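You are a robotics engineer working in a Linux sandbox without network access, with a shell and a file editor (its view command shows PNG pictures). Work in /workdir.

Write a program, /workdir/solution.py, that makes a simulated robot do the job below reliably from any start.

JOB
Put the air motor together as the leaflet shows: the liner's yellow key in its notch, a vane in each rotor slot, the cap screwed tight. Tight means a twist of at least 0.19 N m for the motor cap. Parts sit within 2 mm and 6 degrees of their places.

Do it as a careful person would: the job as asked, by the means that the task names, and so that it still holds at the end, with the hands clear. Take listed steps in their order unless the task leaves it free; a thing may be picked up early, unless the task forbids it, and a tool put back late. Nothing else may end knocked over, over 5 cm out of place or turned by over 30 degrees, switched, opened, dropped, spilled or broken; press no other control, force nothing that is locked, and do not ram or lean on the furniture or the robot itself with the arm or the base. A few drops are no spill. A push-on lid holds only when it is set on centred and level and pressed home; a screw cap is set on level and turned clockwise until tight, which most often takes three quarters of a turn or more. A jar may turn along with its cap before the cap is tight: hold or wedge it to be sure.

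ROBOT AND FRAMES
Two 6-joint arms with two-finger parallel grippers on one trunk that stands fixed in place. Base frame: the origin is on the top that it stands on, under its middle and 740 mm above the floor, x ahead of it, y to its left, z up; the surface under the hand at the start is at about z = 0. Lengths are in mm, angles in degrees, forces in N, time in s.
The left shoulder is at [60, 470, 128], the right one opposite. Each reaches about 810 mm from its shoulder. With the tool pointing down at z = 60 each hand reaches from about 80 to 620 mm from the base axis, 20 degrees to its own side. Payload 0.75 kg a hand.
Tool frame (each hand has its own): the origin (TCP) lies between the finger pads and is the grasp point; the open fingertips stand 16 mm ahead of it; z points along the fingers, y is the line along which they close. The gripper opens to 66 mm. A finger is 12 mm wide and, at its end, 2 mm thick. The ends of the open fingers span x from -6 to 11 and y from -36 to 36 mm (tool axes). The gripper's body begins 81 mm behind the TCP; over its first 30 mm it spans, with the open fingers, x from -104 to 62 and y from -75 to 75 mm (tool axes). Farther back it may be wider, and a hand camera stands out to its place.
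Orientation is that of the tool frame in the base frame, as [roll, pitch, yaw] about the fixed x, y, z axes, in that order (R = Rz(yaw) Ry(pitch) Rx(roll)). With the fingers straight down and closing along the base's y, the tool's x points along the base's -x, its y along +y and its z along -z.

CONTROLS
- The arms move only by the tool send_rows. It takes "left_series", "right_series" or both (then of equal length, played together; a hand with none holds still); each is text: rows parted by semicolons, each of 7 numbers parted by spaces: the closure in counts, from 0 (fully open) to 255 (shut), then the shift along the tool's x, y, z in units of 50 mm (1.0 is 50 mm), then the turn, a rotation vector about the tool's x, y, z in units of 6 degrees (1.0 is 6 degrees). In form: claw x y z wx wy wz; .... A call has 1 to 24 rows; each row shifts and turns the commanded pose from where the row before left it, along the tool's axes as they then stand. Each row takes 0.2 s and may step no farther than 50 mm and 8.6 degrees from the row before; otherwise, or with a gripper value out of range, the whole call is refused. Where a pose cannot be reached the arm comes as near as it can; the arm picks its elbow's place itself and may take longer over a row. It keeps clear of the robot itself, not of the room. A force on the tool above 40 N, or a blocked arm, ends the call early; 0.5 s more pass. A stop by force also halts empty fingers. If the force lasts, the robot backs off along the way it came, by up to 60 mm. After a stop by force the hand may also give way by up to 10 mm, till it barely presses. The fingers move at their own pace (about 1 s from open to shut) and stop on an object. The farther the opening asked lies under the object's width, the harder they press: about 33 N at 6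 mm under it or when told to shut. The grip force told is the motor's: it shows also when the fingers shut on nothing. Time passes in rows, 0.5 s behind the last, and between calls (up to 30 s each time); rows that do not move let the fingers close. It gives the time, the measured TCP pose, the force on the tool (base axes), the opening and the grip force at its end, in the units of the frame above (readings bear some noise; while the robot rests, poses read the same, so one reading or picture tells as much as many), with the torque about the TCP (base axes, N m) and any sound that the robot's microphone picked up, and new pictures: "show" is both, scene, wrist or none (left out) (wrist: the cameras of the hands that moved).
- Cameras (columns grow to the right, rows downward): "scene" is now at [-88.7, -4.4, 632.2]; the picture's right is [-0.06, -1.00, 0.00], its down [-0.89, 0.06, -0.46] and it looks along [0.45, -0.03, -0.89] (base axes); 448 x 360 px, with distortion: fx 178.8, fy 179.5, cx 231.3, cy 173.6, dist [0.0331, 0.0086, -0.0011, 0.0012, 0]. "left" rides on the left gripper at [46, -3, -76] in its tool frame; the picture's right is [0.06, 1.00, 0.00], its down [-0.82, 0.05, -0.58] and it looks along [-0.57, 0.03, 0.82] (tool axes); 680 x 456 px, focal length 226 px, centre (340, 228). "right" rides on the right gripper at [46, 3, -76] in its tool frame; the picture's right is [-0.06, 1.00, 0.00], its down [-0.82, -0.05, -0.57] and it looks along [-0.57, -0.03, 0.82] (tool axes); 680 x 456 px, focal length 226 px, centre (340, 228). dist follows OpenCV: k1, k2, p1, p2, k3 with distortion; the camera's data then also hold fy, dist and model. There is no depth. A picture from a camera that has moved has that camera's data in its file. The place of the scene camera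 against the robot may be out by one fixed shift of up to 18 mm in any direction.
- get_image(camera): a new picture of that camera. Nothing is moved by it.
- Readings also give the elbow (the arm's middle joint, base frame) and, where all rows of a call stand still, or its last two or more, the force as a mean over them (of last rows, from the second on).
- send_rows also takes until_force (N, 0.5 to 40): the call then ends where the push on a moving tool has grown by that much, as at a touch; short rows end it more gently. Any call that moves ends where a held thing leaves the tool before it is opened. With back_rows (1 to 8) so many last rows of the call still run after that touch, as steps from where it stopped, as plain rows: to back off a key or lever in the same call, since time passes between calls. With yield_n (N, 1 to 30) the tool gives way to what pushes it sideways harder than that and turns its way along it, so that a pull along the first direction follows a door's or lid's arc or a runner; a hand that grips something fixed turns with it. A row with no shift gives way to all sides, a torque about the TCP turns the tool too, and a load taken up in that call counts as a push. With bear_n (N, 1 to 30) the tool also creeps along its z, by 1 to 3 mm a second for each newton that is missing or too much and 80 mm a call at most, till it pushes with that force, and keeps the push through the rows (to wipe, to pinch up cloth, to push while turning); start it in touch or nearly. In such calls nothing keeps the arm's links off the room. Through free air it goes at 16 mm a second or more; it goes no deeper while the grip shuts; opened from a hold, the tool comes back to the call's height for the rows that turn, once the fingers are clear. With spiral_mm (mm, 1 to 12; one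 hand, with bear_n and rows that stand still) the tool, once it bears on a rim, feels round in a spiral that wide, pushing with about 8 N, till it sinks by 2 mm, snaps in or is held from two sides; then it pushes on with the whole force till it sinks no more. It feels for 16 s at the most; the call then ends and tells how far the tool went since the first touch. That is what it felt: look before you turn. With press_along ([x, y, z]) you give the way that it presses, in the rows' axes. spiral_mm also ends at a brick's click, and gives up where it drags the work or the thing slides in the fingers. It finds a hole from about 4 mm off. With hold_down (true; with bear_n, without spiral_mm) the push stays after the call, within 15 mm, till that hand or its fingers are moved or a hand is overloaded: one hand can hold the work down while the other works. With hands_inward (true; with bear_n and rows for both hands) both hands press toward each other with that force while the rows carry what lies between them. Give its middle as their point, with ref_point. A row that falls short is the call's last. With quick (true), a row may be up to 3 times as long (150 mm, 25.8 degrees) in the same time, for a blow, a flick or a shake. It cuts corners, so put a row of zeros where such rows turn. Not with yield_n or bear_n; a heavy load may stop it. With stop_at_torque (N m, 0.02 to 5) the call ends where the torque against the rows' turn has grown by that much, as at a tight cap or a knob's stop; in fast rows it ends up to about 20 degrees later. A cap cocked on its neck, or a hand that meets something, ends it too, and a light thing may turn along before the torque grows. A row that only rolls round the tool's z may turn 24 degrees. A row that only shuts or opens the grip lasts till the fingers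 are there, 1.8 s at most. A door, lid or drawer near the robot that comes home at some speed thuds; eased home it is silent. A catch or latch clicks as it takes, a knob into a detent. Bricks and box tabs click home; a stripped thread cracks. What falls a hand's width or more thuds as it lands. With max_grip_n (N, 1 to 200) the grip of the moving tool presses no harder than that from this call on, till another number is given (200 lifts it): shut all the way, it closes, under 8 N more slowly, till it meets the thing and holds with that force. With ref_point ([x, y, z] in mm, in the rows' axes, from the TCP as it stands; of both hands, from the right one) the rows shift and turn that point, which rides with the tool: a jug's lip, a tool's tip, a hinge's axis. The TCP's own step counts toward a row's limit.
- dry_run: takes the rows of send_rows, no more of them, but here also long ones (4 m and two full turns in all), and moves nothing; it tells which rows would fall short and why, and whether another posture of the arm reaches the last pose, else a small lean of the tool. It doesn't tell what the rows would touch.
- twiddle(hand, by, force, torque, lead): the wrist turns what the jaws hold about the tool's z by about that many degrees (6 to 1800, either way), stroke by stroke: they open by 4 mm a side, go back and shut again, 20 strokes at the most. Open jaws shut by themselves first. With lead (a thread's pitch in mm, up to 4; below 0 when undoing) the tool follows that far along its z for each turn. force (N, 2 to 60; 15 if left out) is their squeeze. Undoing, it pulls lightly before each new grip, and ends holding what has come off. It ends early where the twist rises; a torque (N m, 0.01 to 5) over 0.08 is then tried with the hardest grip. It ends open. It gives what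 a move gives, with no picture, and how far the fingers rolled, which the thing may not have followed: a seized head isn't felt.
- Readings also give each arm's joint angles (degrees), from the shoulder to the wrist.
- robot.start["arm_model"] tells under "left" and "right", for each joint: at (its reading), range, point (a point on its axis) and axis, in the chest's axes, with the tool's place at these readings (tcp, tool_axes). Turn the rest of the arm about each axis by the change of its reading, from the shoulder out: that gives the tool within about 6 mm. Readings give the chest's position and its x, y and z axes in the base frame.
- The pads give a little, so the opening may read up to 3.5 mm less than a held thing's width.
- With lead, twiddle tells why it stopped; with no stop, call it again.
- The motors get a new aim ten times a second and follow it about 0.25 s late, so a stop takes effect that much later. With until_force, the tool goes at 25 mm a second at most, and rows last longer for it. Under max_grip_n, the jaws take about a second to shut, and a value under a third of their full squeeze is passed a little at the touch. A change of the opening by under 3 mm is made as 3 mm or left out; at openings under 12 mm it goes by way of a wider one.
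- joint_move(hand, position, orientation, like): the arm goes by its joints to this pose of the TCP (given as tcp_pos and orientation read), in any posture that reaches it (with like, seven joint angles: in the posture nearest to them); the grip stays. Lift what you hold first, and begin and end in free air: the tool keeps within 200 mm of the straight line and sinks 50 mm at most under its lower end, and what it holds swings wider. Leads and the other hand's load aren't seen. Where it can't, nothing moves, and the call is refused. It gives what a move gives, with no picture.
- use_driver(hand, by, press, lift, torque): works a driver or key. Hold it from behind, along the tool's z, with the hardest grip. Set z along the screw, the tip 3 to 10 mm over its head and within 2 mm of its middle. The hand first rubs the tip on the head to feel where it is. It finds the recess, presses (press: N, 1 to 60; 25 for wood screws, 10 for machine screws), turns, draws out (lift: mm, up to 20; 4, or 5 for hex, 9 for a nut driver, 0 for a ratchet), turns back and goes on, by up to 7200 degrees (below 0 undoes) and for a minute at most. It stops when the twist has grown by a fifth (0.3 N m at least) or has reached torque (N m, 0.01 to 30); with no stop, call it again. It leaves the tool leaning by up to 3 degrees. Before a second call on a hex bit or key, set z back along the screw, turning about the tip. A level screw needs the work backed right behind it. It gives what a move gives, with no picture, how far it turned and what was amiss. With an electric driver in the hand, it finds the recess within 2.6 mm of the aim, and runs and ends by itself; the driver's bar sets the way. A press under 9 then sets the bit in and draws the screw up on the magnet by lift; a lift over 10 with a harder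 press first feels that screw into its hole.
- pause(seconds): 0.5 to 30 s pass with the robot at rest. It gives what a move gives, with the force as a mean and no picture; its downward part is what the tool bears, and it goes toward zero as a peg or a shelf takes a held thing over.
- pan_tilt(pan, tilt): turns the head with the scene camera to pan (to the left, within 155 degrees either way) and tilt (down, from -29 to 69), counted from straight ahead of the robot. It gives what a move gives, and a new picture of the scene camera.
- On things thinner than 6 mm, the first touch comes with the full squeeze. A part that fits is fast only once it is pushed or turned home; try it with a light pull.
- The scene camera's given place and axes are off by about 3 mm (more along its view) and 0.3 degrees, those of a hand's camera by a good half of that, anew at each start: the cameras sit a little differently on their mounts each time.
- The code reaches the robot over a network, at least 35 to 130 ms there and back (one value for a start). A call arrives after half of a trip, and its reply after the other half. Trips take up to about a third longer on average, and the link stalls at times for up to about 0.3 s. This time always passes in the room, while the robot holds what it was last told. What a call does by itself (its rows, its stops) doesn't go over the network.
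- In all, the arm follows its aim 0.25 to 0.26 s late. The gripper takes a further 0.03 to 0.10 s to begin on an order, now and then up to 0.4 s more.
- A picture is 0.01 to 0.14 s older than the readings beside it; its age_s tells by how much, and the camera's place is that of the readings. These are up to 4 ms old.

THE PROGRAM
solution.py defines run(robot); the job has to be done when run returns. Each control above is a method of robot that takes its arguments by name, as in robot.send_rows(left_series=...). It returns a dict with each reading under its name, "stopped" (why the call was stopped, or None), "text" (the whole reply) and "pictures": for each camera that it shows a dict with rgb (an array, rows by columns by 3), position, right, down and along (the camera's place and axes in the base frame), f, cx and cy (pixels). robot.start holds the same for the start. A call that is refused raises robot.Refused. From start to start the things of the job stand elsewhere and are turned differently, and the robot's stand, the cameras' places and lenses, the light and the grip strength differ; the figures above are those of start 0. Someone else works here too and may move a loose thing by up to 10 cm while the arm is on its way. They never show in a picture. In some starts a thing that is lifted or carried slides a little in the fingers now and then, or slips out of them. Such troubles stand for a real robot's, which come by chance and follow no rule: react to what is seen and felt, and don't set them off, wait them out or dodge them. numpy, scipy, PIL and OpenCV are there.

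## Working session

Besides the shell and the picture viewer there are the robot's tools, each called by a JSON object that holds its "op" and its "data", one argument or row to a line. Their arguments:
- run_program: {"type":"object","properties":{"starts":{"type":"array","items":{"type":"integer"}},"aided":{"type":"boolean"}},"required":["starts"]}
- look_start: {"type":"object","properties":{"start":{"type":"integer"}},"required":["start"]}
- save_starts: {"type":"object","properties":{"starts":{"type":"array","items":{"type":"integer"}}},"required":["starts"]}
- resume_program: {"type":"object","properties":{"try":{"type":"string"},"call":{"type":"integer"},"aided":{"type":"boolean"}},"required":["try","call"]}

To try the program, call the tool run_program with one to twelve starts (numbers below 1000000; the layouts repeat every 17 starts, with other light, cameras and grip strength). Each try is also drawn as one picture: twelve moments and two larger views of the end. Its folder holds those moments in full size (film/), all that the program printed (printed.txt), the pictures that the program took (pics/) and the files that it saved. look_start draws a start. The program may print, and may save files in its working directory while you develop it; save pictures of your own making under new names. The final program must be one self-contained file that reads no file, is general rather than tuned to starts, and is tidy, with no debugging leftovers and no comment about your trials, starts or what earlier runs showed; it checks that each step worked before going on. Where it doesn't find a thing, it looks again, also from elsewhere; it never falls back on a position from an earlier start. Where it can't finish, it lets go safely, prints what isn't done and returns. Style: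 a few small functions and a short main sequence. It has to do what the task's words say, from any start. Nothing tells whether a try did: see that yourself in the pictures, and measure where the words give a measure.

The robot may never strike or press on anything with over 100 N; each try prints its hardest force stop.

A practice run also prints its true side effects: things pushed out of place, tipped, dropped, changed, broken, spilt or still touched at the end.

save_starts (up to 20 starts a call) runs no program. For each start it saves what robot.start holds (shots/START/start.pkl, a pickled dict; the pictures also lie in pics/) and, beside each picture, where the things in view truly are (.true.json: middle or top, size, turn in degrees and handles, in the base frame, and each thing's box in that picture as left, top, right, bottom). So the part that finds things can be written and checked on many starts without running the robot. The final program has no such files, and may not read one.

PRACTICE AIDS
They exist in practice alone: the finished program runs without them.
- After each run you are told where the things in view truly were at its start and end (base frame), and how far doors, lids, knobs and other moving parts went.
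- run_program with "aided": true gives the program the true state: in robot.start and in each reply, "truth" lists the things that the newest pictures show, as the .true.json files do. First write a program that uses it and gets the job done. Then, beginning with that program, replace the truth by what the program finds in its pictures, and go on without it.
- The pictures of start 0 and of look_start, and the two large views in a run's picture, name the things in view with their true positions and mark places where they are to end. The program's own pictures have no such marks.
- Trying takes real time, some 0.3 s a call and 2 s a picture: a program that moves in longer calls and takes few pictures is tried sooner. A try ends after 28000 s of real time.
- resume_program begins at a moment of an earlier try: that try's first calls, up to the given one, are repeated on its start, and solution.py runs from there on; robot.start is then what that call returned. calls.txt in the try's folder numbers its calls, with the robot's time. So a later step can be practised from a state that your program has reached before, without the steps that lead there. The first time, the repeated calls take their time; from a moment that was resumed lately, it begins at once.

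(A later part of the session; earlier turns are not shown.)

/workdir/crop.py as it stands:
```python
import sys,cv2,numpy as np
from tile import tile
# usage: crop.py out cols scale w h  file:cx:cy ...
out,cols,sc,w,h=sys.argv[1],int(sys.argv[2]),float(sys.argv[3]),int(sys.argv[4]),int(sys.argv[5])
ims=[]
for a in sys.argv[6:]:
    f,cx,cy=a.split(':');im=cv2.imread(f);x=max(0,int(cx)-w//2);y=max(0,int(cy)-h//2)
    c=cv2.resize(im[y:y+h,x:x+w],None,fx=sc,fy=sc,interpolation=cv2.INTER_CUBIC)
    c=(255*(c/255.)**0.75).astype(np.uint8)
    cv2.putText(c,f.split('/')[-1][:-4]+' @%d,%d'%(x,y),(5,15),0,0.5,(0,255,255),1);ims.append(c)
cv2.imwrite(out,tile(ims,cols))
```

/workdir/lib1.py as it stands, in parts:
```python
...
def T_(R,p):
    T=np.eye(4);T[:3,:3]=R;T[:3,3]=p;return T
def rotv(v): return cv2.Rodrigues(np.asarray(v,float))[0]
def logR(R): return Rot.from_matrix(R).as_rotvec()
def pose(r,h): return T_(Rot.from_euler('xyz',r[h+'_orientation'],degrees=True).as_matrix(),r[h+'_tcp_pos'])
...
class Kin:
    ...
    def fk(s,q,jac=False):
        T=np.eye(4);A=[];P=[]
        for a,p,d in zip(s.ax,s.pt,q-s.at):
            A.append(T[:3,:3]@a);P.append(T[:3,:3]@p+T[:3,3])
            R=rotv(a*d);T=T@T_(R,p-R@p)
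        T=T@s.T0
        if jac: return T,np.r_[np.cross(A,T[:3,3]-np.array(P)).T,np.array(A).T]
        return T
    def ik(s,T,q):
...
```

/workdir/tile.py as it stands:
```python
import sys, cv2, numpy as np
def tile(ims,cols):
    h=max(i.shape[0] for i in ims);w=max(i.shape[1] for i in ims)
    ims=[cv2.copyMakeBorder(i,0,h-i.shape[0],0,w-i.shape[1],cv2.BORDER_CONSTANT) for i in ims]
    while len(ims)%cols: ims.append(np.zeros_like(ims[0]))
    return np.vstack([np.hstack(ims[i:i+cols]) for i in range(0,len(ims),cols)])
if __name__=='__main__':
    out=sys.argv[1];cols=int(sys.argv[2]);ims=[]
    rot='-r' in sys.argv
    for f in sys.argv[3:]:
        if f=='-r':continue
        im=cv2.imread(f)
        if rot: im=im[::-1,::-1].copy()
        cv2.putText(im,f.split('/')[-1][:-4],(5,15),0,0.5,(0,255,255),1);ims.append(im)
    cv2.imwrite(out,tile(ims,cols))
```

```bash
cd /workdir; cat > he.py <<'E'
import pickle,numpy as np
from lib1 import *
from tile import tile
ims=[]
for h in ('left','right'):
  for s in range(17):
    d=pickle.load(open(f'shots/{s}/start.pkl','rb'));p=d['pictures'][h]
    X=np.linalg.inv(pose(d,h))@T_(np.array([p['right'],p['down'],p['along']]).T,p['position'])
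    if s==0:X0=X
    g=cv2.cvtColor(p['rgb'],cv2.COLOR_RGB2GRAY)
    m=(cv2.GaussianBlur(g,(0,0),.7)<70)
    def tip(x0,x1,sg):
        yy,xx=np.nonzero(m[150:215,x0:x1]);k=np.argmax(sg*xx*.6-yy);return int(xx[k]+x0),int(yy[k]+150)
    def pr(P):
        c=np.linalg.inv(X)@np.r_[P,1];return np.round(c[:2]/c[2]*p['f']+[p['cx'],p['cy']],1)
    print(h,s,X[:3,3],np.degrees(logR(X[:3,:3]@X0[:3,:3].T)),p['f'],p['cx'],p['cy'],p.get('dist'),d[h+'_gripper_width'],tip(230,290,1),tip(400,450,-1),pr([4,-33,16]),pr([4,33,16]))
E
python3 he.py;  python3 crop.py view/a.png 1 5 300 130 runs/006_start3/pics/019_left.png:340:215  runs/006_start3/pics/154_right.png:340:215
```

```text
left 0 [ 46.27  -3.33 -77.13] [-0. -0.  0.] 226.0 340.0 228.0 None 65.9 (260, 169) (418, 179) [267.1 181.4] [415.1 189.6]
left 1 [ 46.28  -2.13 -77.61] [-0.08  0.01 -0.  ] 226.0 340.0 228.0 None 66.0 (265, 173) (418, 182) [264.3 180.9] [411.9 189. ]
left 2 [ 46.87  -2.97 -77.33] [-0.09  0.02  0.04] 226.0 340.0 228.0 None 66.1 (263, 172) (417, 181) [266.3 182.5] [413.6 190.6]
left 3 [ 46.87  -3.48 -77.41] [-0.12 -0.04 -0.03] 226.0 340.0 228.0 None 66.1 (262, 173) (417, 183) [267.2 182.2] [414.4 190.4]
left 4 [ 46.57  -2.17 -77.52] [-0.04 -0.03  0.04] 226.0 340.0 228.0 None 66.0 (261, 171) (418, 180) [264.7 181.4] [412.1 189.6]
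left 5 [ 46.94  -2.33 -77.08] [-0.02  0.01  0.1 ] 226.0 340.0 228.0 None 66.0 (262, 170) (400, 157) [265.1 182.9] [412.7 190.8]
left 6 [ 46.84  -2.46 -76.89] [-0.11  0.02  0.06] 226.0 340.0 228.0 None 66.0 (261, 174) (420, 183) [264.8 182.8] [412.7 190.8]
left 7 [ 46.13  -3.38 -77.41] [-0.01  0.11 -0.14] 226.0 340.0 228.0 None 65.9 (263, 171) (407, 167) [267.  181.1] [414.8 189.7]
left 8 [ 47.2   -2.63 -77.16] [-0.04 -0.02  0.04] 226.0 340.0 228.0 None 66.0 (260, 178) (400, 164) [265.7 183.2] [413.  191.2]
left 9 [ 45.93  -3.01 -76.91] [-0.12 -0.11  0.01] 226.0 340.0 228.0 None 65.9 (264, 177) (416, 186) [265.7 180.4] [414.3 188.6]
left 10 [ 46.33  -3.16 -77.3 ] [-0.07 -0.07 -0.01] 226.0 340.0 228.0 None 66.0 (259, 171) (418, 181) [266.5 181. ] [414.4 189.2]
left 11 [ 46.97  -3.04 -77.42] [ 0.01 -0.02  0.02] 226.0 340.0 228.0 None 66.1 (270, 169) (417, 184) [266.9 182.5] [414.  190.7]
left 12 [ 46.34  -3.13 -77.09] [-0.03  0.    0.05] 226.0 340.0 228.0 None 66.0 (261, 150) (421, 183) [266.6 181.6] [414.7 189.7]
left 13 [ 46.33  -3.61 -77.01] [-0.03  0.01 -0.1 ] 226.0 340.0 228.0 None 66.0 (277, 150) (422, 183) [267.4 181.6] [415.4 190. ]
left 14 [ 46.4   -2.64 -76.88] [-0.03  0.01 -0.1 ] 226.0 340.0 228.0 None 66.0 (289, 155) (422, 180) [265.1 181.7] [413.4 190.2]
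left 15 [ 46.77  -2.51 -76.82] [-0.15 -0.05  0.03] 226.0 340.0 228.0 None 66.0 (264, 175) (417, 185) [264.6 182.5] [412.7 190.5]
left 16 [ 46.14  -2.3  -77.4 ] [ 0.01 -0.03  0.04] 226.0 340.0 228.0 None 65.9 (261, 169) (418, 178) [265.  180.6] [412.9 188.8]
right 0 [ 46.93   2.97 -76.1 ] [-0.  0. -0.] 226.0 340.0 228.0 None 65.9 (280, 150) (405, 150) [265.5 192. ] [414.2 183.9]
right 1 [ 46.6    2.42 -75.72] [ 0.01 -0.04  0.01] 226.0 340.0 228.0 None 66.0 (239, 150) (415, 174) [266.3 191.4] [415.9 183.3]
right 2 [ 46.1    2.99 -75.88] [ 0.02 -0.03  0.06] 226.0 340.0 228.0 None 66.1 (277, 159) (415, 171) [265.  190.4] [414.7 182.2]
right 3 [ 46.49   3.51 -76.03] [-0.08 -0.08  0.05] 226.0 340.0 228.0 None 66.1 (261, 182) (418, 172) [263.7 191. ] [412.9 182.7]
right 4 [ 46.5    2.64 -76.08] [-0.01  0.01  0.09] 226.0 340.0 228.0 None 66.0 (262, 183) (420, 174) [266.1 191.2] [415.2 182.9]
right 5 [ 46.07   2.69 -76.11] [0.01 0.02 0.21] 226.0 340.0 228.0 None 66.0 (263, 184) (413, 175) [266.1 190.5] [415.5 181.9]
right 6 [ 46.43   2.24 -76.22] [-0.05 -0.01  0.05] 226.0 340.0 228.0 None 66.0 (261, 178) (417, 168) [266.8 190.8] [415.9 182.5]
right 7 [ 46.9    2.61 -75.89] [ 0.07  0.07 -0.03] 226.0 340.0 228.0 None 65.9 (289, 166) (400, 161) [266.4 192.3] [415.4 184.4]
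right 8 [ 45.79   2.82 -76.03] [ 0.02 -0.04  0.11] 226.0 340.0 228.0 None 66.0 (262, 180) (418, 171) [265.4 189.6] [415.2 181.3]
right 9 [ 46.97   2.72 -76.03] [-0.02 -0.15  0.08] 226.0 340.0 228.0 None 65.9 (260, 179) (415, 170) [266.  191.6] [414.9 183.4]
right 10 [ 47.2    3.17 -75.92] [ 0.01 -0.09  0.08] 226.0 340.0 228.0 None 66.0 (261, 181) (413, 172) [265.2 192.4] [414.  184.2]
right 11 [ 46.     3.47 -76.01] [0.07 0.03 0.07] 226.0 340.0 228.0 None 66.1 (260, 179) (415, 170) [264.2 190.4] [413.8 182.2]
right 12 [ 46.59   3.33 -76.02] [0.01 0.01 0.07] 226.0 340.0 228.0 None 66.0 (267, 183) (416, 174) [264.6 191.5] [413.7 183.3]
right 13 [ 46.83   3.24 -75.73] [-0.06  0.01 -0.  ] 226.0 340.0 228.0 None 66.0 (251, 174) (400, 150) [264.3 192.2] [413.6 184.1]
right 14 [ 46.79   2.45 -76.19] [-0.04 -0.01  0.05] 226.0 340.0 228.0 None 66.0 (263, 178) (420, 168) [266.5 191.6] [415.3 183.4]
right 15 [ 46.33   2.34 -76.  ] [-0.08 -0.06  0.02] 226.0 340.0 228.0 None 66.0 (258, 183) (418, 174) [266.2 190.6] [415.6 182.4]
right 16 [ 46.46   2.21 -75.82] [ 0.05 -0.07  0.06] 226.0 340.0 228.0 None 65.9 (268, 184) (402, 150) [267.  190.9] [416.6 182.7]
```

View /workdir/view/a.png

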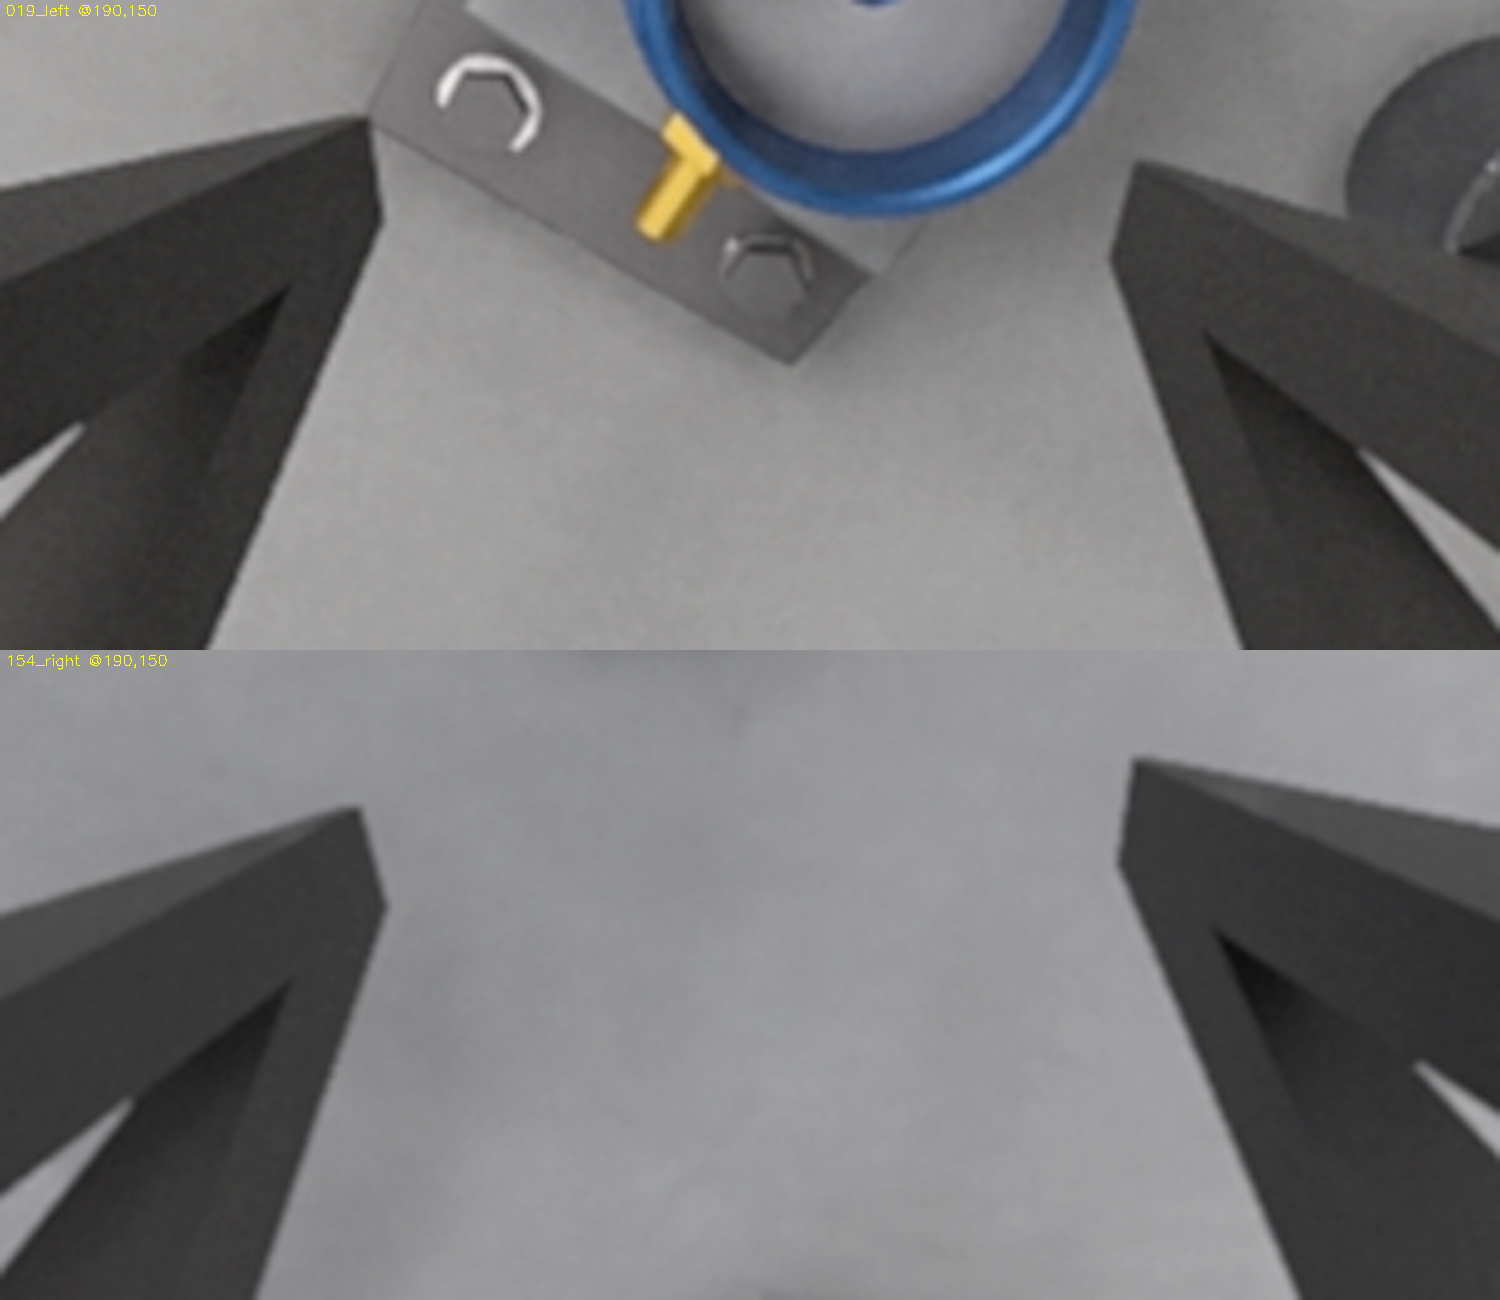

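```bash
cd /workdir; cat > tri.py <<'E'
import pickle,numpy as np
from lib1 import *
start,V,X,T=pickle.load(open('ba_out.pkl','rb'))
G=T_(rotv(np.radians([.82,0,-.08])),[.7,6.64,-3.09])
def cam(i): return G@T_(V[i]['Rt'],V[i]['ct']*(1-.0047))
def tri(*obs):
    A=np.zeros((3,3));b=np.zeros(3)
    for i,u,v in obs:
        C=cam(i);d=C[:3,:3]@[(u-340)/226,(v-228)/226,1];d/=np.linalg.norm(d);P=np.eye(3)-np.outer(d,d);A+=P;b+=P@C[:3,3]
    return np.linalg.solve(A,b)
print('block FL',tri((9,380.7,55),(3,398.3,39),(0,351.3,25)))
print('block FR',tri((9,277.7,101),(3,273.7,78.7),(0,283.3,151)))
print('block BL',tri((9,425.3,114.3),(0,443.3,111)))
print('plate FR',tri((3,234.3,64),(0,264,173.3)))
print('plate BL',tri((3,438,121),(0,473.7,68.3)))
print('hole',tri((3,346,138.3),(0,365,141)))
print('notch top L',tri((3,225+356/3,357/3),(9,240+283/3,474/3)))
print('notch top R',tri((3,225+310/3,372/3),(9,240+252/3,484/3)))
E
python3 tri.py
```

```text
block FL [257.31  42.88  31.63]
block FR [258.03 -38.57  31.4 ]
block BL [331.84  44.07  30.01]
plate FR [251.7  -71.12   8.42]
plate BL [336.77  76.59  10.13]
hole [294.27   2.35  61.58]
notch top L [270.69   5.93  74.68]
notch top R [271.05  -3.28  75.52]
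```

```bash
cd /workdir; cat > edges.py <<'E'
import numpy as np, cv2
from lib1 import *
def project(C,P):
    c=(P-C[:3,3])@C[:3,:3]
    return c[...,:2]/np.maximum(c[...,2:],1)*226+[339.5,227.5]
def sample(img,uv):
    uv=uv.astype(np.float32);return cv2.remap(img,uv[...,0],uv[...,1],cv2.INTER_CUBIC,borderMode=cv2.BORDER_REPLICATE)
def circle(r,z,n=72,a0=0,a1=2*np.pi):
    a=a0+(a1-a0)*(np.arange(n)+.5)/n;c,s=np.cos(a),np.sin(a)
    return np.c_[r*c,r*s,np.full(n,z),-s,c,0*a]
def line(a,b,n=16):
    a,b=np.array(a,float),np.array(b,float);t=(np.arange(n)[:,None]+1)/(n+1)
    return np.c_[a+(b-a)*t,np.tile((b-a)/np.linalg.norm(b-a),(n,1))]
def rect(x,y,z,n=20):
    c=[(x,y,z),(-x,y,z),(-x,-y,z),(x,-y,z)]
    return np.vstack([line(c[i],c[(i+1)%4],n) for i in range(4)])
def flanks(r,z0,z1,eye,n=10):
    a=np.arctan2(eye[1],eye[0]);d=np.arccos(min(1,r/np.hypot(*eye[:2])))
    p,q=[r*np.array([np.cos(b),np.sin(b)]) for b in (a+d,a-d)]
    return np.vstack([line([*p,z0],[*p,z1],n),line([*q,z1],[*q,z0],n)])
def hidden(P,eye,tubes,boxes=(),m=0.4):
    d=eye-P;d/=np.linalg.norm(d,axis=1)[:,None]
    S=P[:,None]+d[:,None]*np.arange(1.5,110,1.)[:,None];r=np.hypot(S[...,0],S[...,1]);z=S[...,2];h=np.zeros(r.shape,bool)
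    for r0,r1,z0,z1 in tubes: h|=(r>r0+m*(r0>0))&(r<r1-m)&(z>z0)&(z<z1-m)
    for x,y,z1 in boxes: h|=(np.abs(S[...,0])<x-m)&(np.abs(S[...,1])<y-m)&(z<z1-m)
    return h.any(1)
def normals(C,E):
    uv=project(C,E[:,:3]);t=project(C,E[:,:3]+E[:,3:6]*.1)-uv;t/=np.linalg.norm(t,axis=1)[:,None]+1e-9
    return uv,np.c_[t[:,1],-t[:,0]],t
def seek(img,uv,n,t,reach):
    s=np.arange(-reach-1,reach+1.01,.5)
    pr=sum(sample(img,uv[:,None]+s[:,None]*n[:,None]+k*t[:,None]) for k in (-1,0,1))/3
    g=pr[:,2:]-pr[:,:-2];g=np.linalg.norm(g,axis=2) if g.ndim==3 else np.abs(g);s=s[1:-1]
    w=g*np.exp(-.5*(s/reach)**2)
    w[:,1:-1]*=(g[:,1:-1]>=g[:,2:])&(g[:,1:-1]>=g[:,:-2])
    k=w[:,1:-1].argmax(1)+1;i=np.arange(len(k));a,b,c=g[i,k-1],g[i,k],g[i,k+1]
    off=s[k]+.25*(a-c)/np.minimum(a-2*b+c,-1e-6)
    return off,b*(w[i,k]>0)
E
cat > hdim.py <<'E'
import pickle,sys
from edges import *
from tile import tile
start,V,X,T=pickle.load(open('ba_out.pkl','rb'))
K={h:Kin(start,h) for h in ('left','right')}
G=T_(rotv(np.radians([.82,0,-.08])),[.7,6.64,-3.09])
idx=list(range(0,11))+list(range(22,32))
V=[V[i] for i in idx]
for v in V:
    k=K[v['h']];Tr=pose(v['r'],v['h']);v['q']=k.ik(Tr,np.radians(v['r'][v['h']+'_joint angles'])[J]);v['X']=np.linalg.inv(Tr)@T_(v['R'],v['c'])
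    f=v['p']['rgb'].astype(np.float32);v['img']=cv2.GaussianBlur(f,(0,0),.6);v['blue']=cv2.GaussianBlur(f[...,2]-f[...,0],(0,0),.6)
for h in ('left','right'):
    g=np.array([cv2.cvtColor(v['p']['rgb'],cv2.COLOR_RGB2GRAY) for v in V if v['h']==h])
    m=cv2.erode((np.percentile(g,85,axis=0)>85).astype(np.uint8),np.ones((9,9),np.uint8),borderValue=0)
    for v in V:
        if v['h']==h:v['mask']=m
names='hx hy yaw px py pz bx by bz rb zs ro ri zt zf rh'.split()
d0=np.array([294.5,2.3,0,43,74,10,37.5,41,31,29.5,60,26.5,23.5,76,61,4.7])
def model(d,eye):
    hx,hy,yaw,px,py,pz,bx,by,bz,rb,zs,ro,ri,zt,zf,rh=d
    parts=[rect(px,py,pz),rect(bx,by,bz),circle(rb,bz),flanks(rb,bz,zs,eye),circle(rb,zs),circle(ro,zt),circle(ri,zt),circle(ri,zf),circle(rh,zf,24)]
    return np.vstack(parts),np.concatenate([np.full(len(p),i) for i,p in enumerate(parts)])
def vis(d,E,lab,eye):
    hx,hy,yaw,px,py,pz,bx,by,bz,rb,zs,ro,ri,zt,zf,rh=d
    ok=~hidden(E[:,:3],eye,[(0,rb,0,zs),(ri,ro,zs,zt)],[(bx,by,bz)])
    facing=((eye[:2]-E[:,:2])*E[:,:2]).sum(1)>0
    ok&=~((lab==4)&facing)&~((lab==5)&facing)&~((lab==6)&~facing)&~((lab==7)&facing)
    ok&=~((lab>=4)&(lab<=7)&(E[:,0]<0)&(np.abs(E[:,1])<7))
    if np.hypot(*eye[:2])<rb+5: ok&=lab!=3
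    return ok
a0=np.r_[np.radians([-.57,.29,.09,.12,.83,.73,.19,.12,.06]),0,0,-.43,np.radians([.47,-.09,.65,.02,-2.07,1.24,-.11,.07,.07]),.5,-1.86,1.68]
nd=len(d0);x=np.r_[d0,a0,np.zeros(6*len(V))]
PS=float(sys.argv[1])
sig=np.r_[np.full(nd,10.),np.tile([.03]*6+[.003]*3+[1.5]*3,2),np.tile([.002*PS]*3+[.4*PS]*3,len(V))];mu=np.r_[d0,np.zeros(24+6*len(V))]
def cam(x,i):
    v=V[i];y=x[nd+12*(v['h']=='right'):][:12];e=x[nd+24+6*i:][:6]
    return np.linalg.inv(T_(rotv([0,0,np.radians(x[2])]),[x[0],x[1],0]))@K[v['h']].fk(v['q']+y[:6])@v['X']@T_(rotv(y[6:9]+e[:3]),y[9:12]+e[3:])
for reach in (6,4,4,3,3,2,2,2,2,2):
    H=np.diag(sig**-2);g=-(x-mu)/sig**2;st=[]
    for i,v in enumerate(V):
        C=cam(x,i);E,lab=model(x[:nd],C[:3,3]);uv,n,t=normals(C,E)
        ok=vis(x[:nd],E,lab,C[:3,3])&(cv2.remap(v['mask'],*uv.astype(np.float32).T[:,:,None],cv2.INTER_NEAREST)[:,0]>0)
        o1,s1=seek(v['img'],uv,n,t,reach);o2,s2=seek(v['blue'],uv,n,t,reach)
        off=np.where(lab<2,o1,o2);s=np.where(lab<2,s1,s2);w=ok*s**2/(s**2+8**2)/(1+(off/(reach/4))**2)/.5**2/4
        cols=list(range(nd))+list(range(nd+12*(v['h']=='right'),nd+12*(v['h']=='right')+12))+list(range(nd+24+6*i,nd+30+6*i))
        Jm=np.zeros((len(uv),len(x)))
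        for c in cols:
            y=x.copy();y[c]+=sig[c]*1e-3;C2=cam(y,i);Jm[:,c]=((project(C2,model(y[:nd],C2[:3,3])[0][:,:3])-uv)*n).sum(1)/(sig[c]*1e-3)
        H+=Jm.T@(Jm*w[:,None]);g+=Jm.T@(w*off);st.append(np.c_[lab,off,s][ok]);v['dbg']=(uv[ok],(uv+n*off[:,None])[ok])
    x+=np.linalg.solve(H,g)
st=np.vstack(st)
print({k:round(float(a),2) for k,a in zip(names,x)});print('sd',np.sqrt(np.diag(np.linalg.inv(H)))[:nd])
print('med abs',[round(float(np.median(np.abs(st[st[:,0]==l,1]))),2) for l in range(9)])
for y in x[nd:nd+24].reshape(2,12): print(np.degrees(y[:9]),y[9:])
e=x[nd+24:].reshape(-1,6);print('view sd',np.degrees(e[:,:3].std(0)),e[:,3:].std(0))
pickle.dump(x,open('hdim.pkl','wb'))
ims=[]
for i in (0,3,9,6,12,14):
    v=V[i];im=cv2.resize(v['p']['rgb'][:200,240:480,::-1],None,fx=2.25,fy=2.25,interpolation=cv2.INTER_CUBIC)
    for a in v['dbg'][0]: cv2.circle(im,tuple(np.int32(((a-[240,0]+.5)*2.25-.5)*8)),8,(0,0,255),-1,16,3)
    ims.append(im)
cv2.imwrite('view/a.png',tile(ims,3))
E
time python3 hdim.py 1
```

```text
{'hx': 295.07, 'hy': 1.61, 'yaw': 0.91, 'px': 45.02, 'py': 75.39, 'pz': 7.31, 'bx': 37.73, 'by': 41.75, 'bz': 31.31, 'rb': 28.84, 'zs': 63.17, 'ro': 26.18, 'ri': 23.5, 'zt': 74.11, 'zf': 61.55, 'rh': 4.96}
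sd [0.99 0.61 0.16 0.14 0.21 1.14 0.11 0.12 1.1  0.09 1.12 0.09 0.09 1.07 1.09 0.06]
med abs [0.22, 0.28, 0.6, 0.47, 0.37, 0.18, 0.23, 1.26, 0.49]
[-0.5   0.    0.34  0.07  0.72  1.11  0.16  0.04  0.01] [0.05 0.29 0.06]
[ 0.56  0.19  0.6  -0.04 -2.09  1.15  0.09 -0.01  0.  ] [0.14 0.55 0.63]
view sd [0.04 0.03 0.02] [0.1  0.15 0.14]
real	0m5.685s
user	0m10.706s
sys	0m0.171s
```

View /workdir/view/a.png

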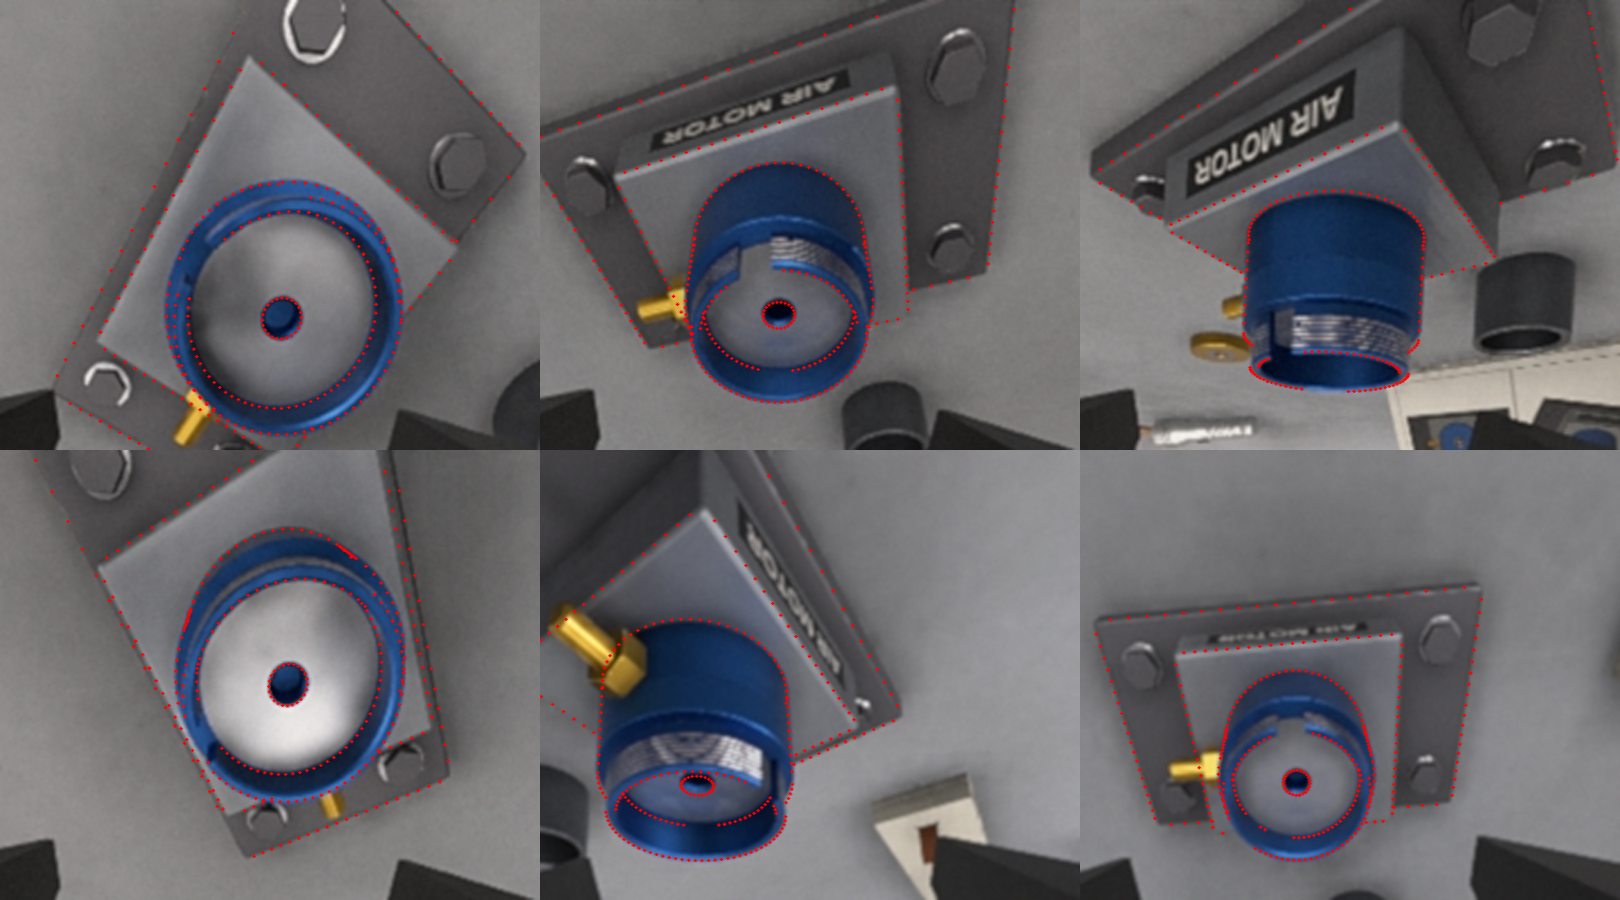

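```bash
cd /workdir; python3 - <<'E'
s=open('hdim.py').read()
s=s.replace("zt zf rh'","zt zf rh rf z0'").replace("76,61,4.7])","74,61,4.7,22.5,-2])").replace("43,74,10,37.5,41,31,29.5,60,26.5","45,75,7.3,37.7,41.7,31.3,29,63,26.2")
s=s.replace("zt,zf,rh=d","zt,zf,rh,rf,z0=d").replace("circle(ri,zf),circle(rh,zf,24)]","circle(rf,zf),circle(rh,zf,24),rect(px,py,z0)]").replace("[(bx,by,bz)])","[(bx,by,bz),(px,py,pz)],m=.1)")
s=s.replace("off=np.where(lab<2,o1,o2);s=np.where(lab<2,s1,s2)","off=np.where(lab%9<2,o1,o2);s=np.where(lab%9<2,s1,s2)").replace("range(9)","range(10)")
s=s.replace("    if np.hypot(*eye[:2])<rb+5","    nrm=np.c_[E[:,4],-E[:,3]];ok&=~((lab==9)&(((eye[:2]-E[:,:2])*nrm).sum(1)<40))\n    if np.hypot(*eye[:2])<rb+5")
open('hdim.py','w').write(s)
E
python3 hdim.py 1; P=runs/006_start3/pics; python3 crop.py view/b.png 4 3 130 130 $P/147_right.png:340:120 $P/151_right.png:340:110 $P/037_left.png:585:70 $P/054_left.png:435:135 $P/166_right.png:340:100 $P/169_right.png:340:100 $P/085_left.png:290:90 $P/088_left.png:280:110
```

```text
{'hx': 295.22, 'hy': 1.63, 'yaw': 0.9, 'px': 44.93, 'py': 75.1, 'pz': 8.03, 'bx': 37.63, 'by': 41.66, 'bz': 31.83, 'rb': 28.78, 'zs': 63.13, 'ro': 26.03, 'ri': 23.58, 'zt': 74.63, 'zf': 62.15, 'rh': 4.93, 'rf': 22.73, 'z0': -0.23}
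sd [0.98 0.6  0.15 0.12 0.19 1.09 0.11 0.11 1.05 0.09 1.08 0.09 0.09 1.03 1.04 0.06 0.09 1.11]
med abs [0.21, 0.27, 0.62, 0.48, 0.33, 0.18, 0.21, 0.2, 0.39, 0.1]
[-0.52 -0.01  0.29  0.06  0.75  1.07  0.11  0.04  0.02] [-0.02 -0.    0.28]
[ 0.54  0.17  0.58 -0.06 -2.06  1.11  0.04 -0.01  0.  ] [0.17 0.3  0.91]
view sd [0.04 0.03 0.03] [0.11 0.14 0.13]
```

View /workdir/view/b.png

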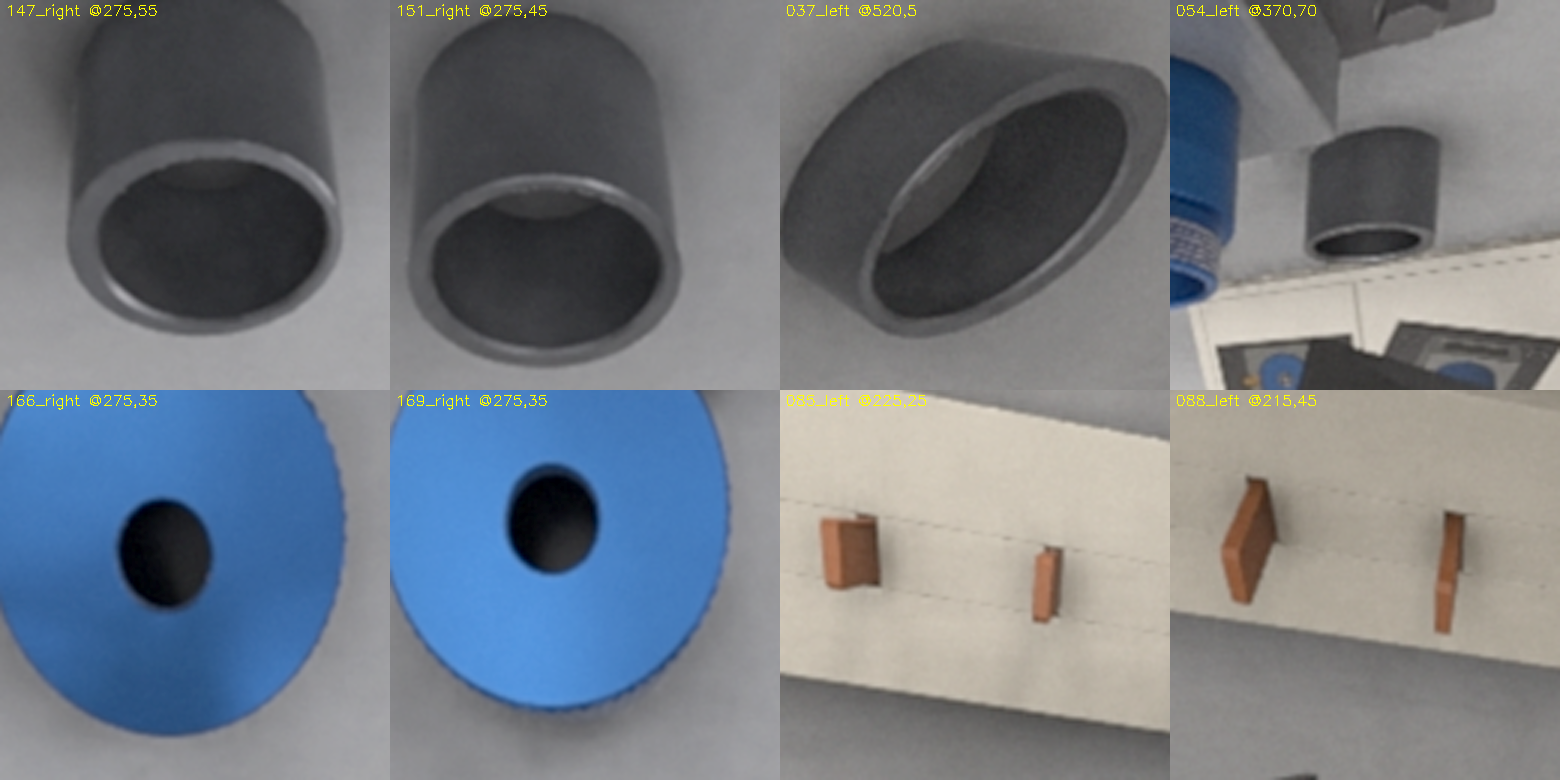

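```bash
cd /workdir; cat > pdim.py <<'E'
import pickle,sys
from edges import *
from tile import tile
start,V,X,T=pickle.load(open('ba_out.pkl','rb'))
K={h:Kin(start,h) for h in ('left','right')}
xa=pickle.load(open('hdim.pkl','rb'))[18:42]
for v in V:
    k=K[v['h']];Tr=pose(v['r'],v['h']);q=k.ik(Tr,np.radians(v['r'][v['h']+'_joint angles'])[J]);X=np.linalg.inv(Tr)@T_(v['R'],v['c'])
    y=xa[12*(v['h']=='right'):][:12];v['C']=k.fk(q+y[:6])@X@T_(rotv(y[6:9]),y[9:12])
    f=v['p']['rgb'].astype(np.float32);v['img']=cv2.GaussianBlur(f,(0,0),.6)
for h in ('left','right'):
    g=np.array([cv2.cvtColor(v['p']['rgb'],cv2.COLOR_RGB2GRAY) for v in V if v['h']==h])
    m=cv2.erode((np.percentile(g,85,axis=0)>85).astype(np.uint8),np.ones((7,7),np.uint8),borderValue=0)
    for v in V:
        if v['h']==h:v['mask']=m
def turn(E,a):
    R=rotv([0,0,a]);return np.c_[E[:,:3]@R.T,E[:,3:]@R.T]
def fit(idx,D,model,fixed=(),reaches=(6,4,3,3,2,2,2,1.5,1.5),half=55,ps=1):
    names=list(D);d0=np.array(list(D.values()),float);nd=len(d0);vs=[V[i] for i in idx]
    x=np.r_[d0,np.zeros(6*len(vs))];mu=x.copy();sig=np.r_[[.01 if n in fixed else 5. for n in names],np.tile([.001*ps]*3+[.3*ps]*3,len(vs))]
    def cam(x,i): e=x[nd+6*i:][:6];return np.linalg.inv(T_(rotv([0,0,np.radians(x[3])]),x[:3]))@vs[i]['C']@T_(rotv(e[:3]),e[3:])
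    for reach in reaches:
        H=np.diag(sig**-2);g=-(x-mu)/sig**2
        for i,v in enumerate(vs):
            C=cam(x,i);E,ok=model(dict(zip(names,x)),C[:3,3]);uv,n,t=normals(C,E)
            ok=ok&(cv2.remap(v['mask'],*uv.astype(np.float32).T[:,:,None],cv2.INTER_NEAREST)[:,0]>0)
            off,s=seek(v['img'],uv,n,t,reach);w=ok*s**2/(s**2+8**2)/(1+(off/(reach/4))**2)
            Jm=np.zeros((len(uv),len(x)))
            for c in list(range(nd))+list(range(nd+6*i,nd+6+6*i)):
                y=x.copy();y[c]+=sig[c]*1e-3;C2=cam(y,i);Jm[:,c]=((project(C2,model(dict(zip(names,y)),C2[:3,3])[0][:,:3])-uv)*n).sum(1)/(sig[c]*1e-3)
            H+=Jm.T@(Jm*w[:,None]);g+=Jm.T@(w*off);v['dbg']=uv[ok]
        x+=np.linalg.solve(H,g)
    sd=np.sqrt(np.diag(np.linalg.inv(H)))
    print(' '.join('%s=%.2f(%.1f)'%(k,a,b) for k,a,b in zip(names,x,sd)))
    ims=[]
    for v in vs:
        c=np.int32(np.maximum(np.median(v['dbg'],0)-half,0));sc=320/2/half
        im=cv2.resize(v['p']['rgb'][c[1]:c[1]+2*half,c[0]:c[0]+2*half,::-1],None,fx=sc,fy=sc,interpolation=cv2.INTER_CUBIC)
        for a in v['dbg']: cv2.circle(im,tuple(np.int32(((a-c+.5)*sc-.5)*8)),6,(0,0,255),-1,16,3)
        ims.append(im)
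    return ims
def facing(E,eye): return ((eye[:2]-E[:,:2])*E[:,:2]).sum(1)>0
def rotor(d,eye):
    P=[];O=[]
    def add(E,ok=True): P.append(E);O.append(np.broadcast_to(ok,len(E)))
    for k in range(4):
        a=k*np.pi/2;e=rotv([0,0,-a])@eye
        add(circle(d['r'],d['z1'],12,a+.25,a+1.32))
        E=circle(d['r'],d['z0'],12,a+.25,a+1.32);add(E,facing(E,eye))
        for s in (1,-1):
            add(turn(line([7,s*d['wm'],d['z1']],[16.5,s*d['wm'],d['z1']],8),a))
            add(turn(line([7,s*d['w'],d['z1']-d['ch']],[16.5,s*d['w'],d['z1']-d['ch']],8),a),(s*e[1]<0)|(abs(e[1])<20))
            add(turn(line([d['r']-.1,s*d['w'],d['z0']],[d['r']-.1,s*d['w'],d['z1']-4],8),a),e[0]>30)
        add(turn(line([d['rs'],-2,d['z1']],[d['rs'],2,d['z1']],4),a),e[0]>-5)
    add(flanks(d['r'],d['z0'],d['z1'],eye),np.hypot(*eye[:2])>25)
    add(flanks(d['sh'],d['z1']+2,d['z2']-1,eye,6),np.hypot(*eye[:2])>25)
    E=circle(d['sh']-.5,d['z2'],24);add(E,~facing(E,eye))
    return np.vstack(P),np.concatenate(O)
def liner(d,eye):
    b=circle(d['r'],0);i=circle(d['ri'],d['h']);i[:,1]+=d['e'];i[:,0]+=d['ex'];f=flanks(d['r'],0,d['h'],eye)
    E=np.vstack([circle(d['r'],d['h']),i,f,b]);return E,np.r_[np.ones(72*2+20,bool),facing(b,eye)]
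def plate(d,eye):
    t=circle(d['r'],d['h']);b=circle(d['r'],0)
    return np.vstack([t,b,circle(d['rg'],d['h'],36),circle(d['rh'],d['h'],24)]),np.r_[~facing(t,eye),facing(b,eye),np.ones(60,bool)]
def block(d,eye):
    P=[rect(105,25,15,30)]
    for k in range(4):
        E=rect(d['t'],d['w'],d['top'],4);E[:,0]+=d['x0']+k*d['dx'];P.append(E)
    E=circle(d['rh'],15,16);E[:,0]+=d['xh'];P.append(E)
    E=np.vstack(P);return E,np.ones(len(E),bool)
if __name__=='__main__':
  ims=fit([12,13,14,15,16],dict(x=165,y=287,z=0,yaw=-98,r=17,z0=9,z1=42,z2=53,wm=3.3,w=2,ch=1.5,rs=6,sh=4),rotor,['z'])
  ims+=fit([33,34,5,9,1],dict(x=423,y=28,z=0,yaw=101,r=23,h=34,ri=19,e=1.5,ex=0),liner,['yaw'],half=65)
  ims+=fit([35,36,37],dict(x=424,y=-190,z=0,yaw=0,r=23,h=10,rg=10,rh=5),plate,['yaw'])
  ims+=fit([17,18,19,20,21],dict(x=272,y=246,z=0,yaw=-94,t=1.5,w=5,top=37,x0=-20,dx=36,rh=5,xh=-75),block,half=110)[:2]
  cv2.imwrite('view/a.png',tile(ims,5))
E
python3 pdim.py
```

```text
x=162.49(0.2) y=287.33(0.2) z=0.00(0.0) yaw=-97.31(0.1) r=17.00(0.1) z0=10.18(0.4) z1=43.67(0.3) z2=53.01(0.4) wm=2.67(0.0) w=2.53(0.1) ch=1.68(0.2) rs=6.19(0.1) sh=3.97(0.1)
x=421.85(0.3) y=30.49(0.2) z=-2.55(0.4) yaw=101.00(0.0) r=22.05(0.1) h=35.20(0.2) ri=20.76(0.1) e=0.25(0.2) ex=-1.01(0.1)
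x=424.74(0.3) y=-187.32(0.2) z=-1.39(0.6) yaw=-0.00(0.0) r=23.43(0.1) h=8.01(0.4) rg=10.29(0.1) rh=4.36(0.1)
x=269.56(0.2) y=247.41(0.2) z=-0.18(0.2) yaw=-93.49(0.0) t=0.00(0.1) w=4.99(0.1) top=36.68(0.3) x0=-18.71(0.1) dx=36.05(0.1) rh=4.33(0.1) xh=-75.05(0.2)
```

View /workdir/view/a.png

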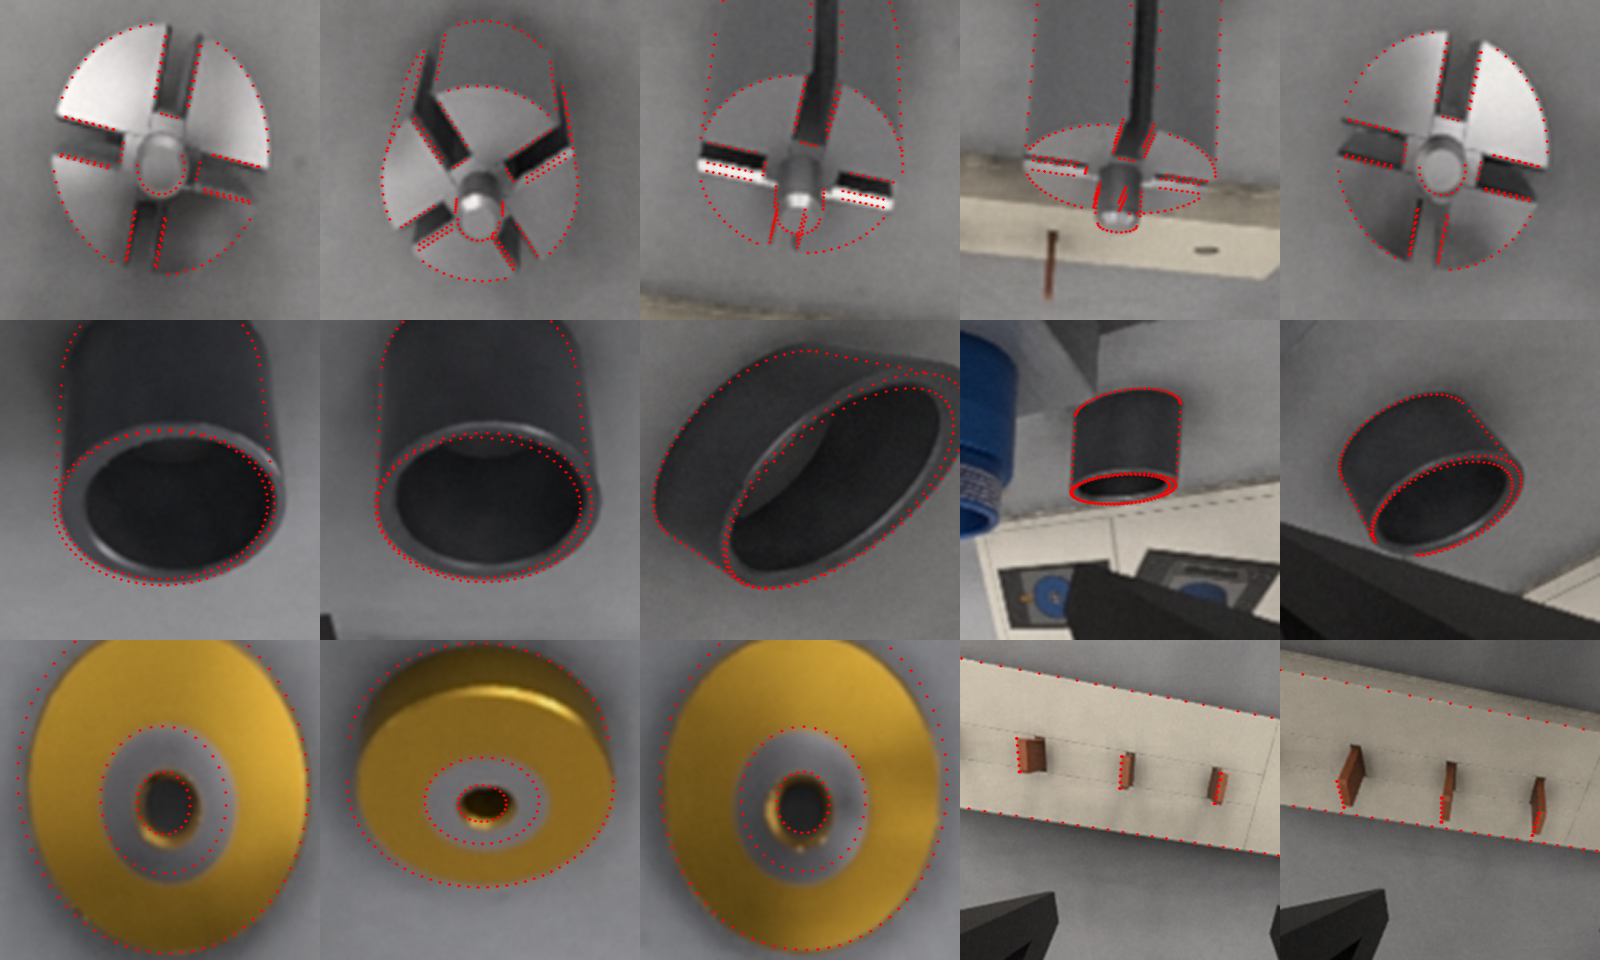

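```bash
cd /workdir; cat > pd2.py <<'E'
from pdim import *
ims=fit([33,34,5,9,1],dict(x=422.5,y=31.3,z=-1,yaw=101,r=23,h=34,ri=19,e=1.5,ex=0),liner,['yaw'],half=65,reaches=(3,3,2,2,2,1.5,1.5))
ims+=fit([35,36,37],dict(x=425.3,y=-187,z=0,yaw=0,r=23,h=10,rg=10.5,rh=5),plate,['yaw'],reaches=(3,3,2,2,2,1.5,1.5))
def cap(d,eye):
    t=circle(d['r'],d['h']);b=circle(d['r'],0)
    return np.vstack([t,b,circle(d['rh'],d['h'],24)]),np.r_[~facing(t,eye)|(np.hypot(*eye[:2])<29),facing(b,eye),np.ones(24,bool)]
ims+=fit([38,39],dict(x=134.6,y=-345,z=0,yaw=0,r=29,h=43,rh=7.5),cap,['yaw','z'],half=80)
cv2.imwrite('view/a.png',tile(ims,5))
E
python3 pd2.py;  python3 crop.py view/b.png 4 4 100 100 runs/004_start0/pics/008_right.png:490:40 shots/16/pics/000_right.png:265:88 runs/003_start0/pics/021_right.png:420:290 runs/003_start0/pics/017_right.png:590:190
```

```text
x=421.86(0.3) y=31.34(0.2) z=-1.30(0.4) yaw=101.00(0.0) r=22.74(0.1) h=33.73(0.2) ri=18.87(0.1) e=2.18(0.1) ex=0.19(0.1)
x=425.05(0.3) y=-186.45(0.2) z=-3.75(0.6) yaw=0.00(0.0) r=22.27(0.2) h=12.30(0.9) rg=10.99(0.1) rh=5.21(0.1)
x=135.91(0.2) y=-345.60(0.3) z=-0.00(0.0) yaw=0.00(0.0) r=28.89(0.3) h=42.06(1.2) rh=7.85(0.1)
```

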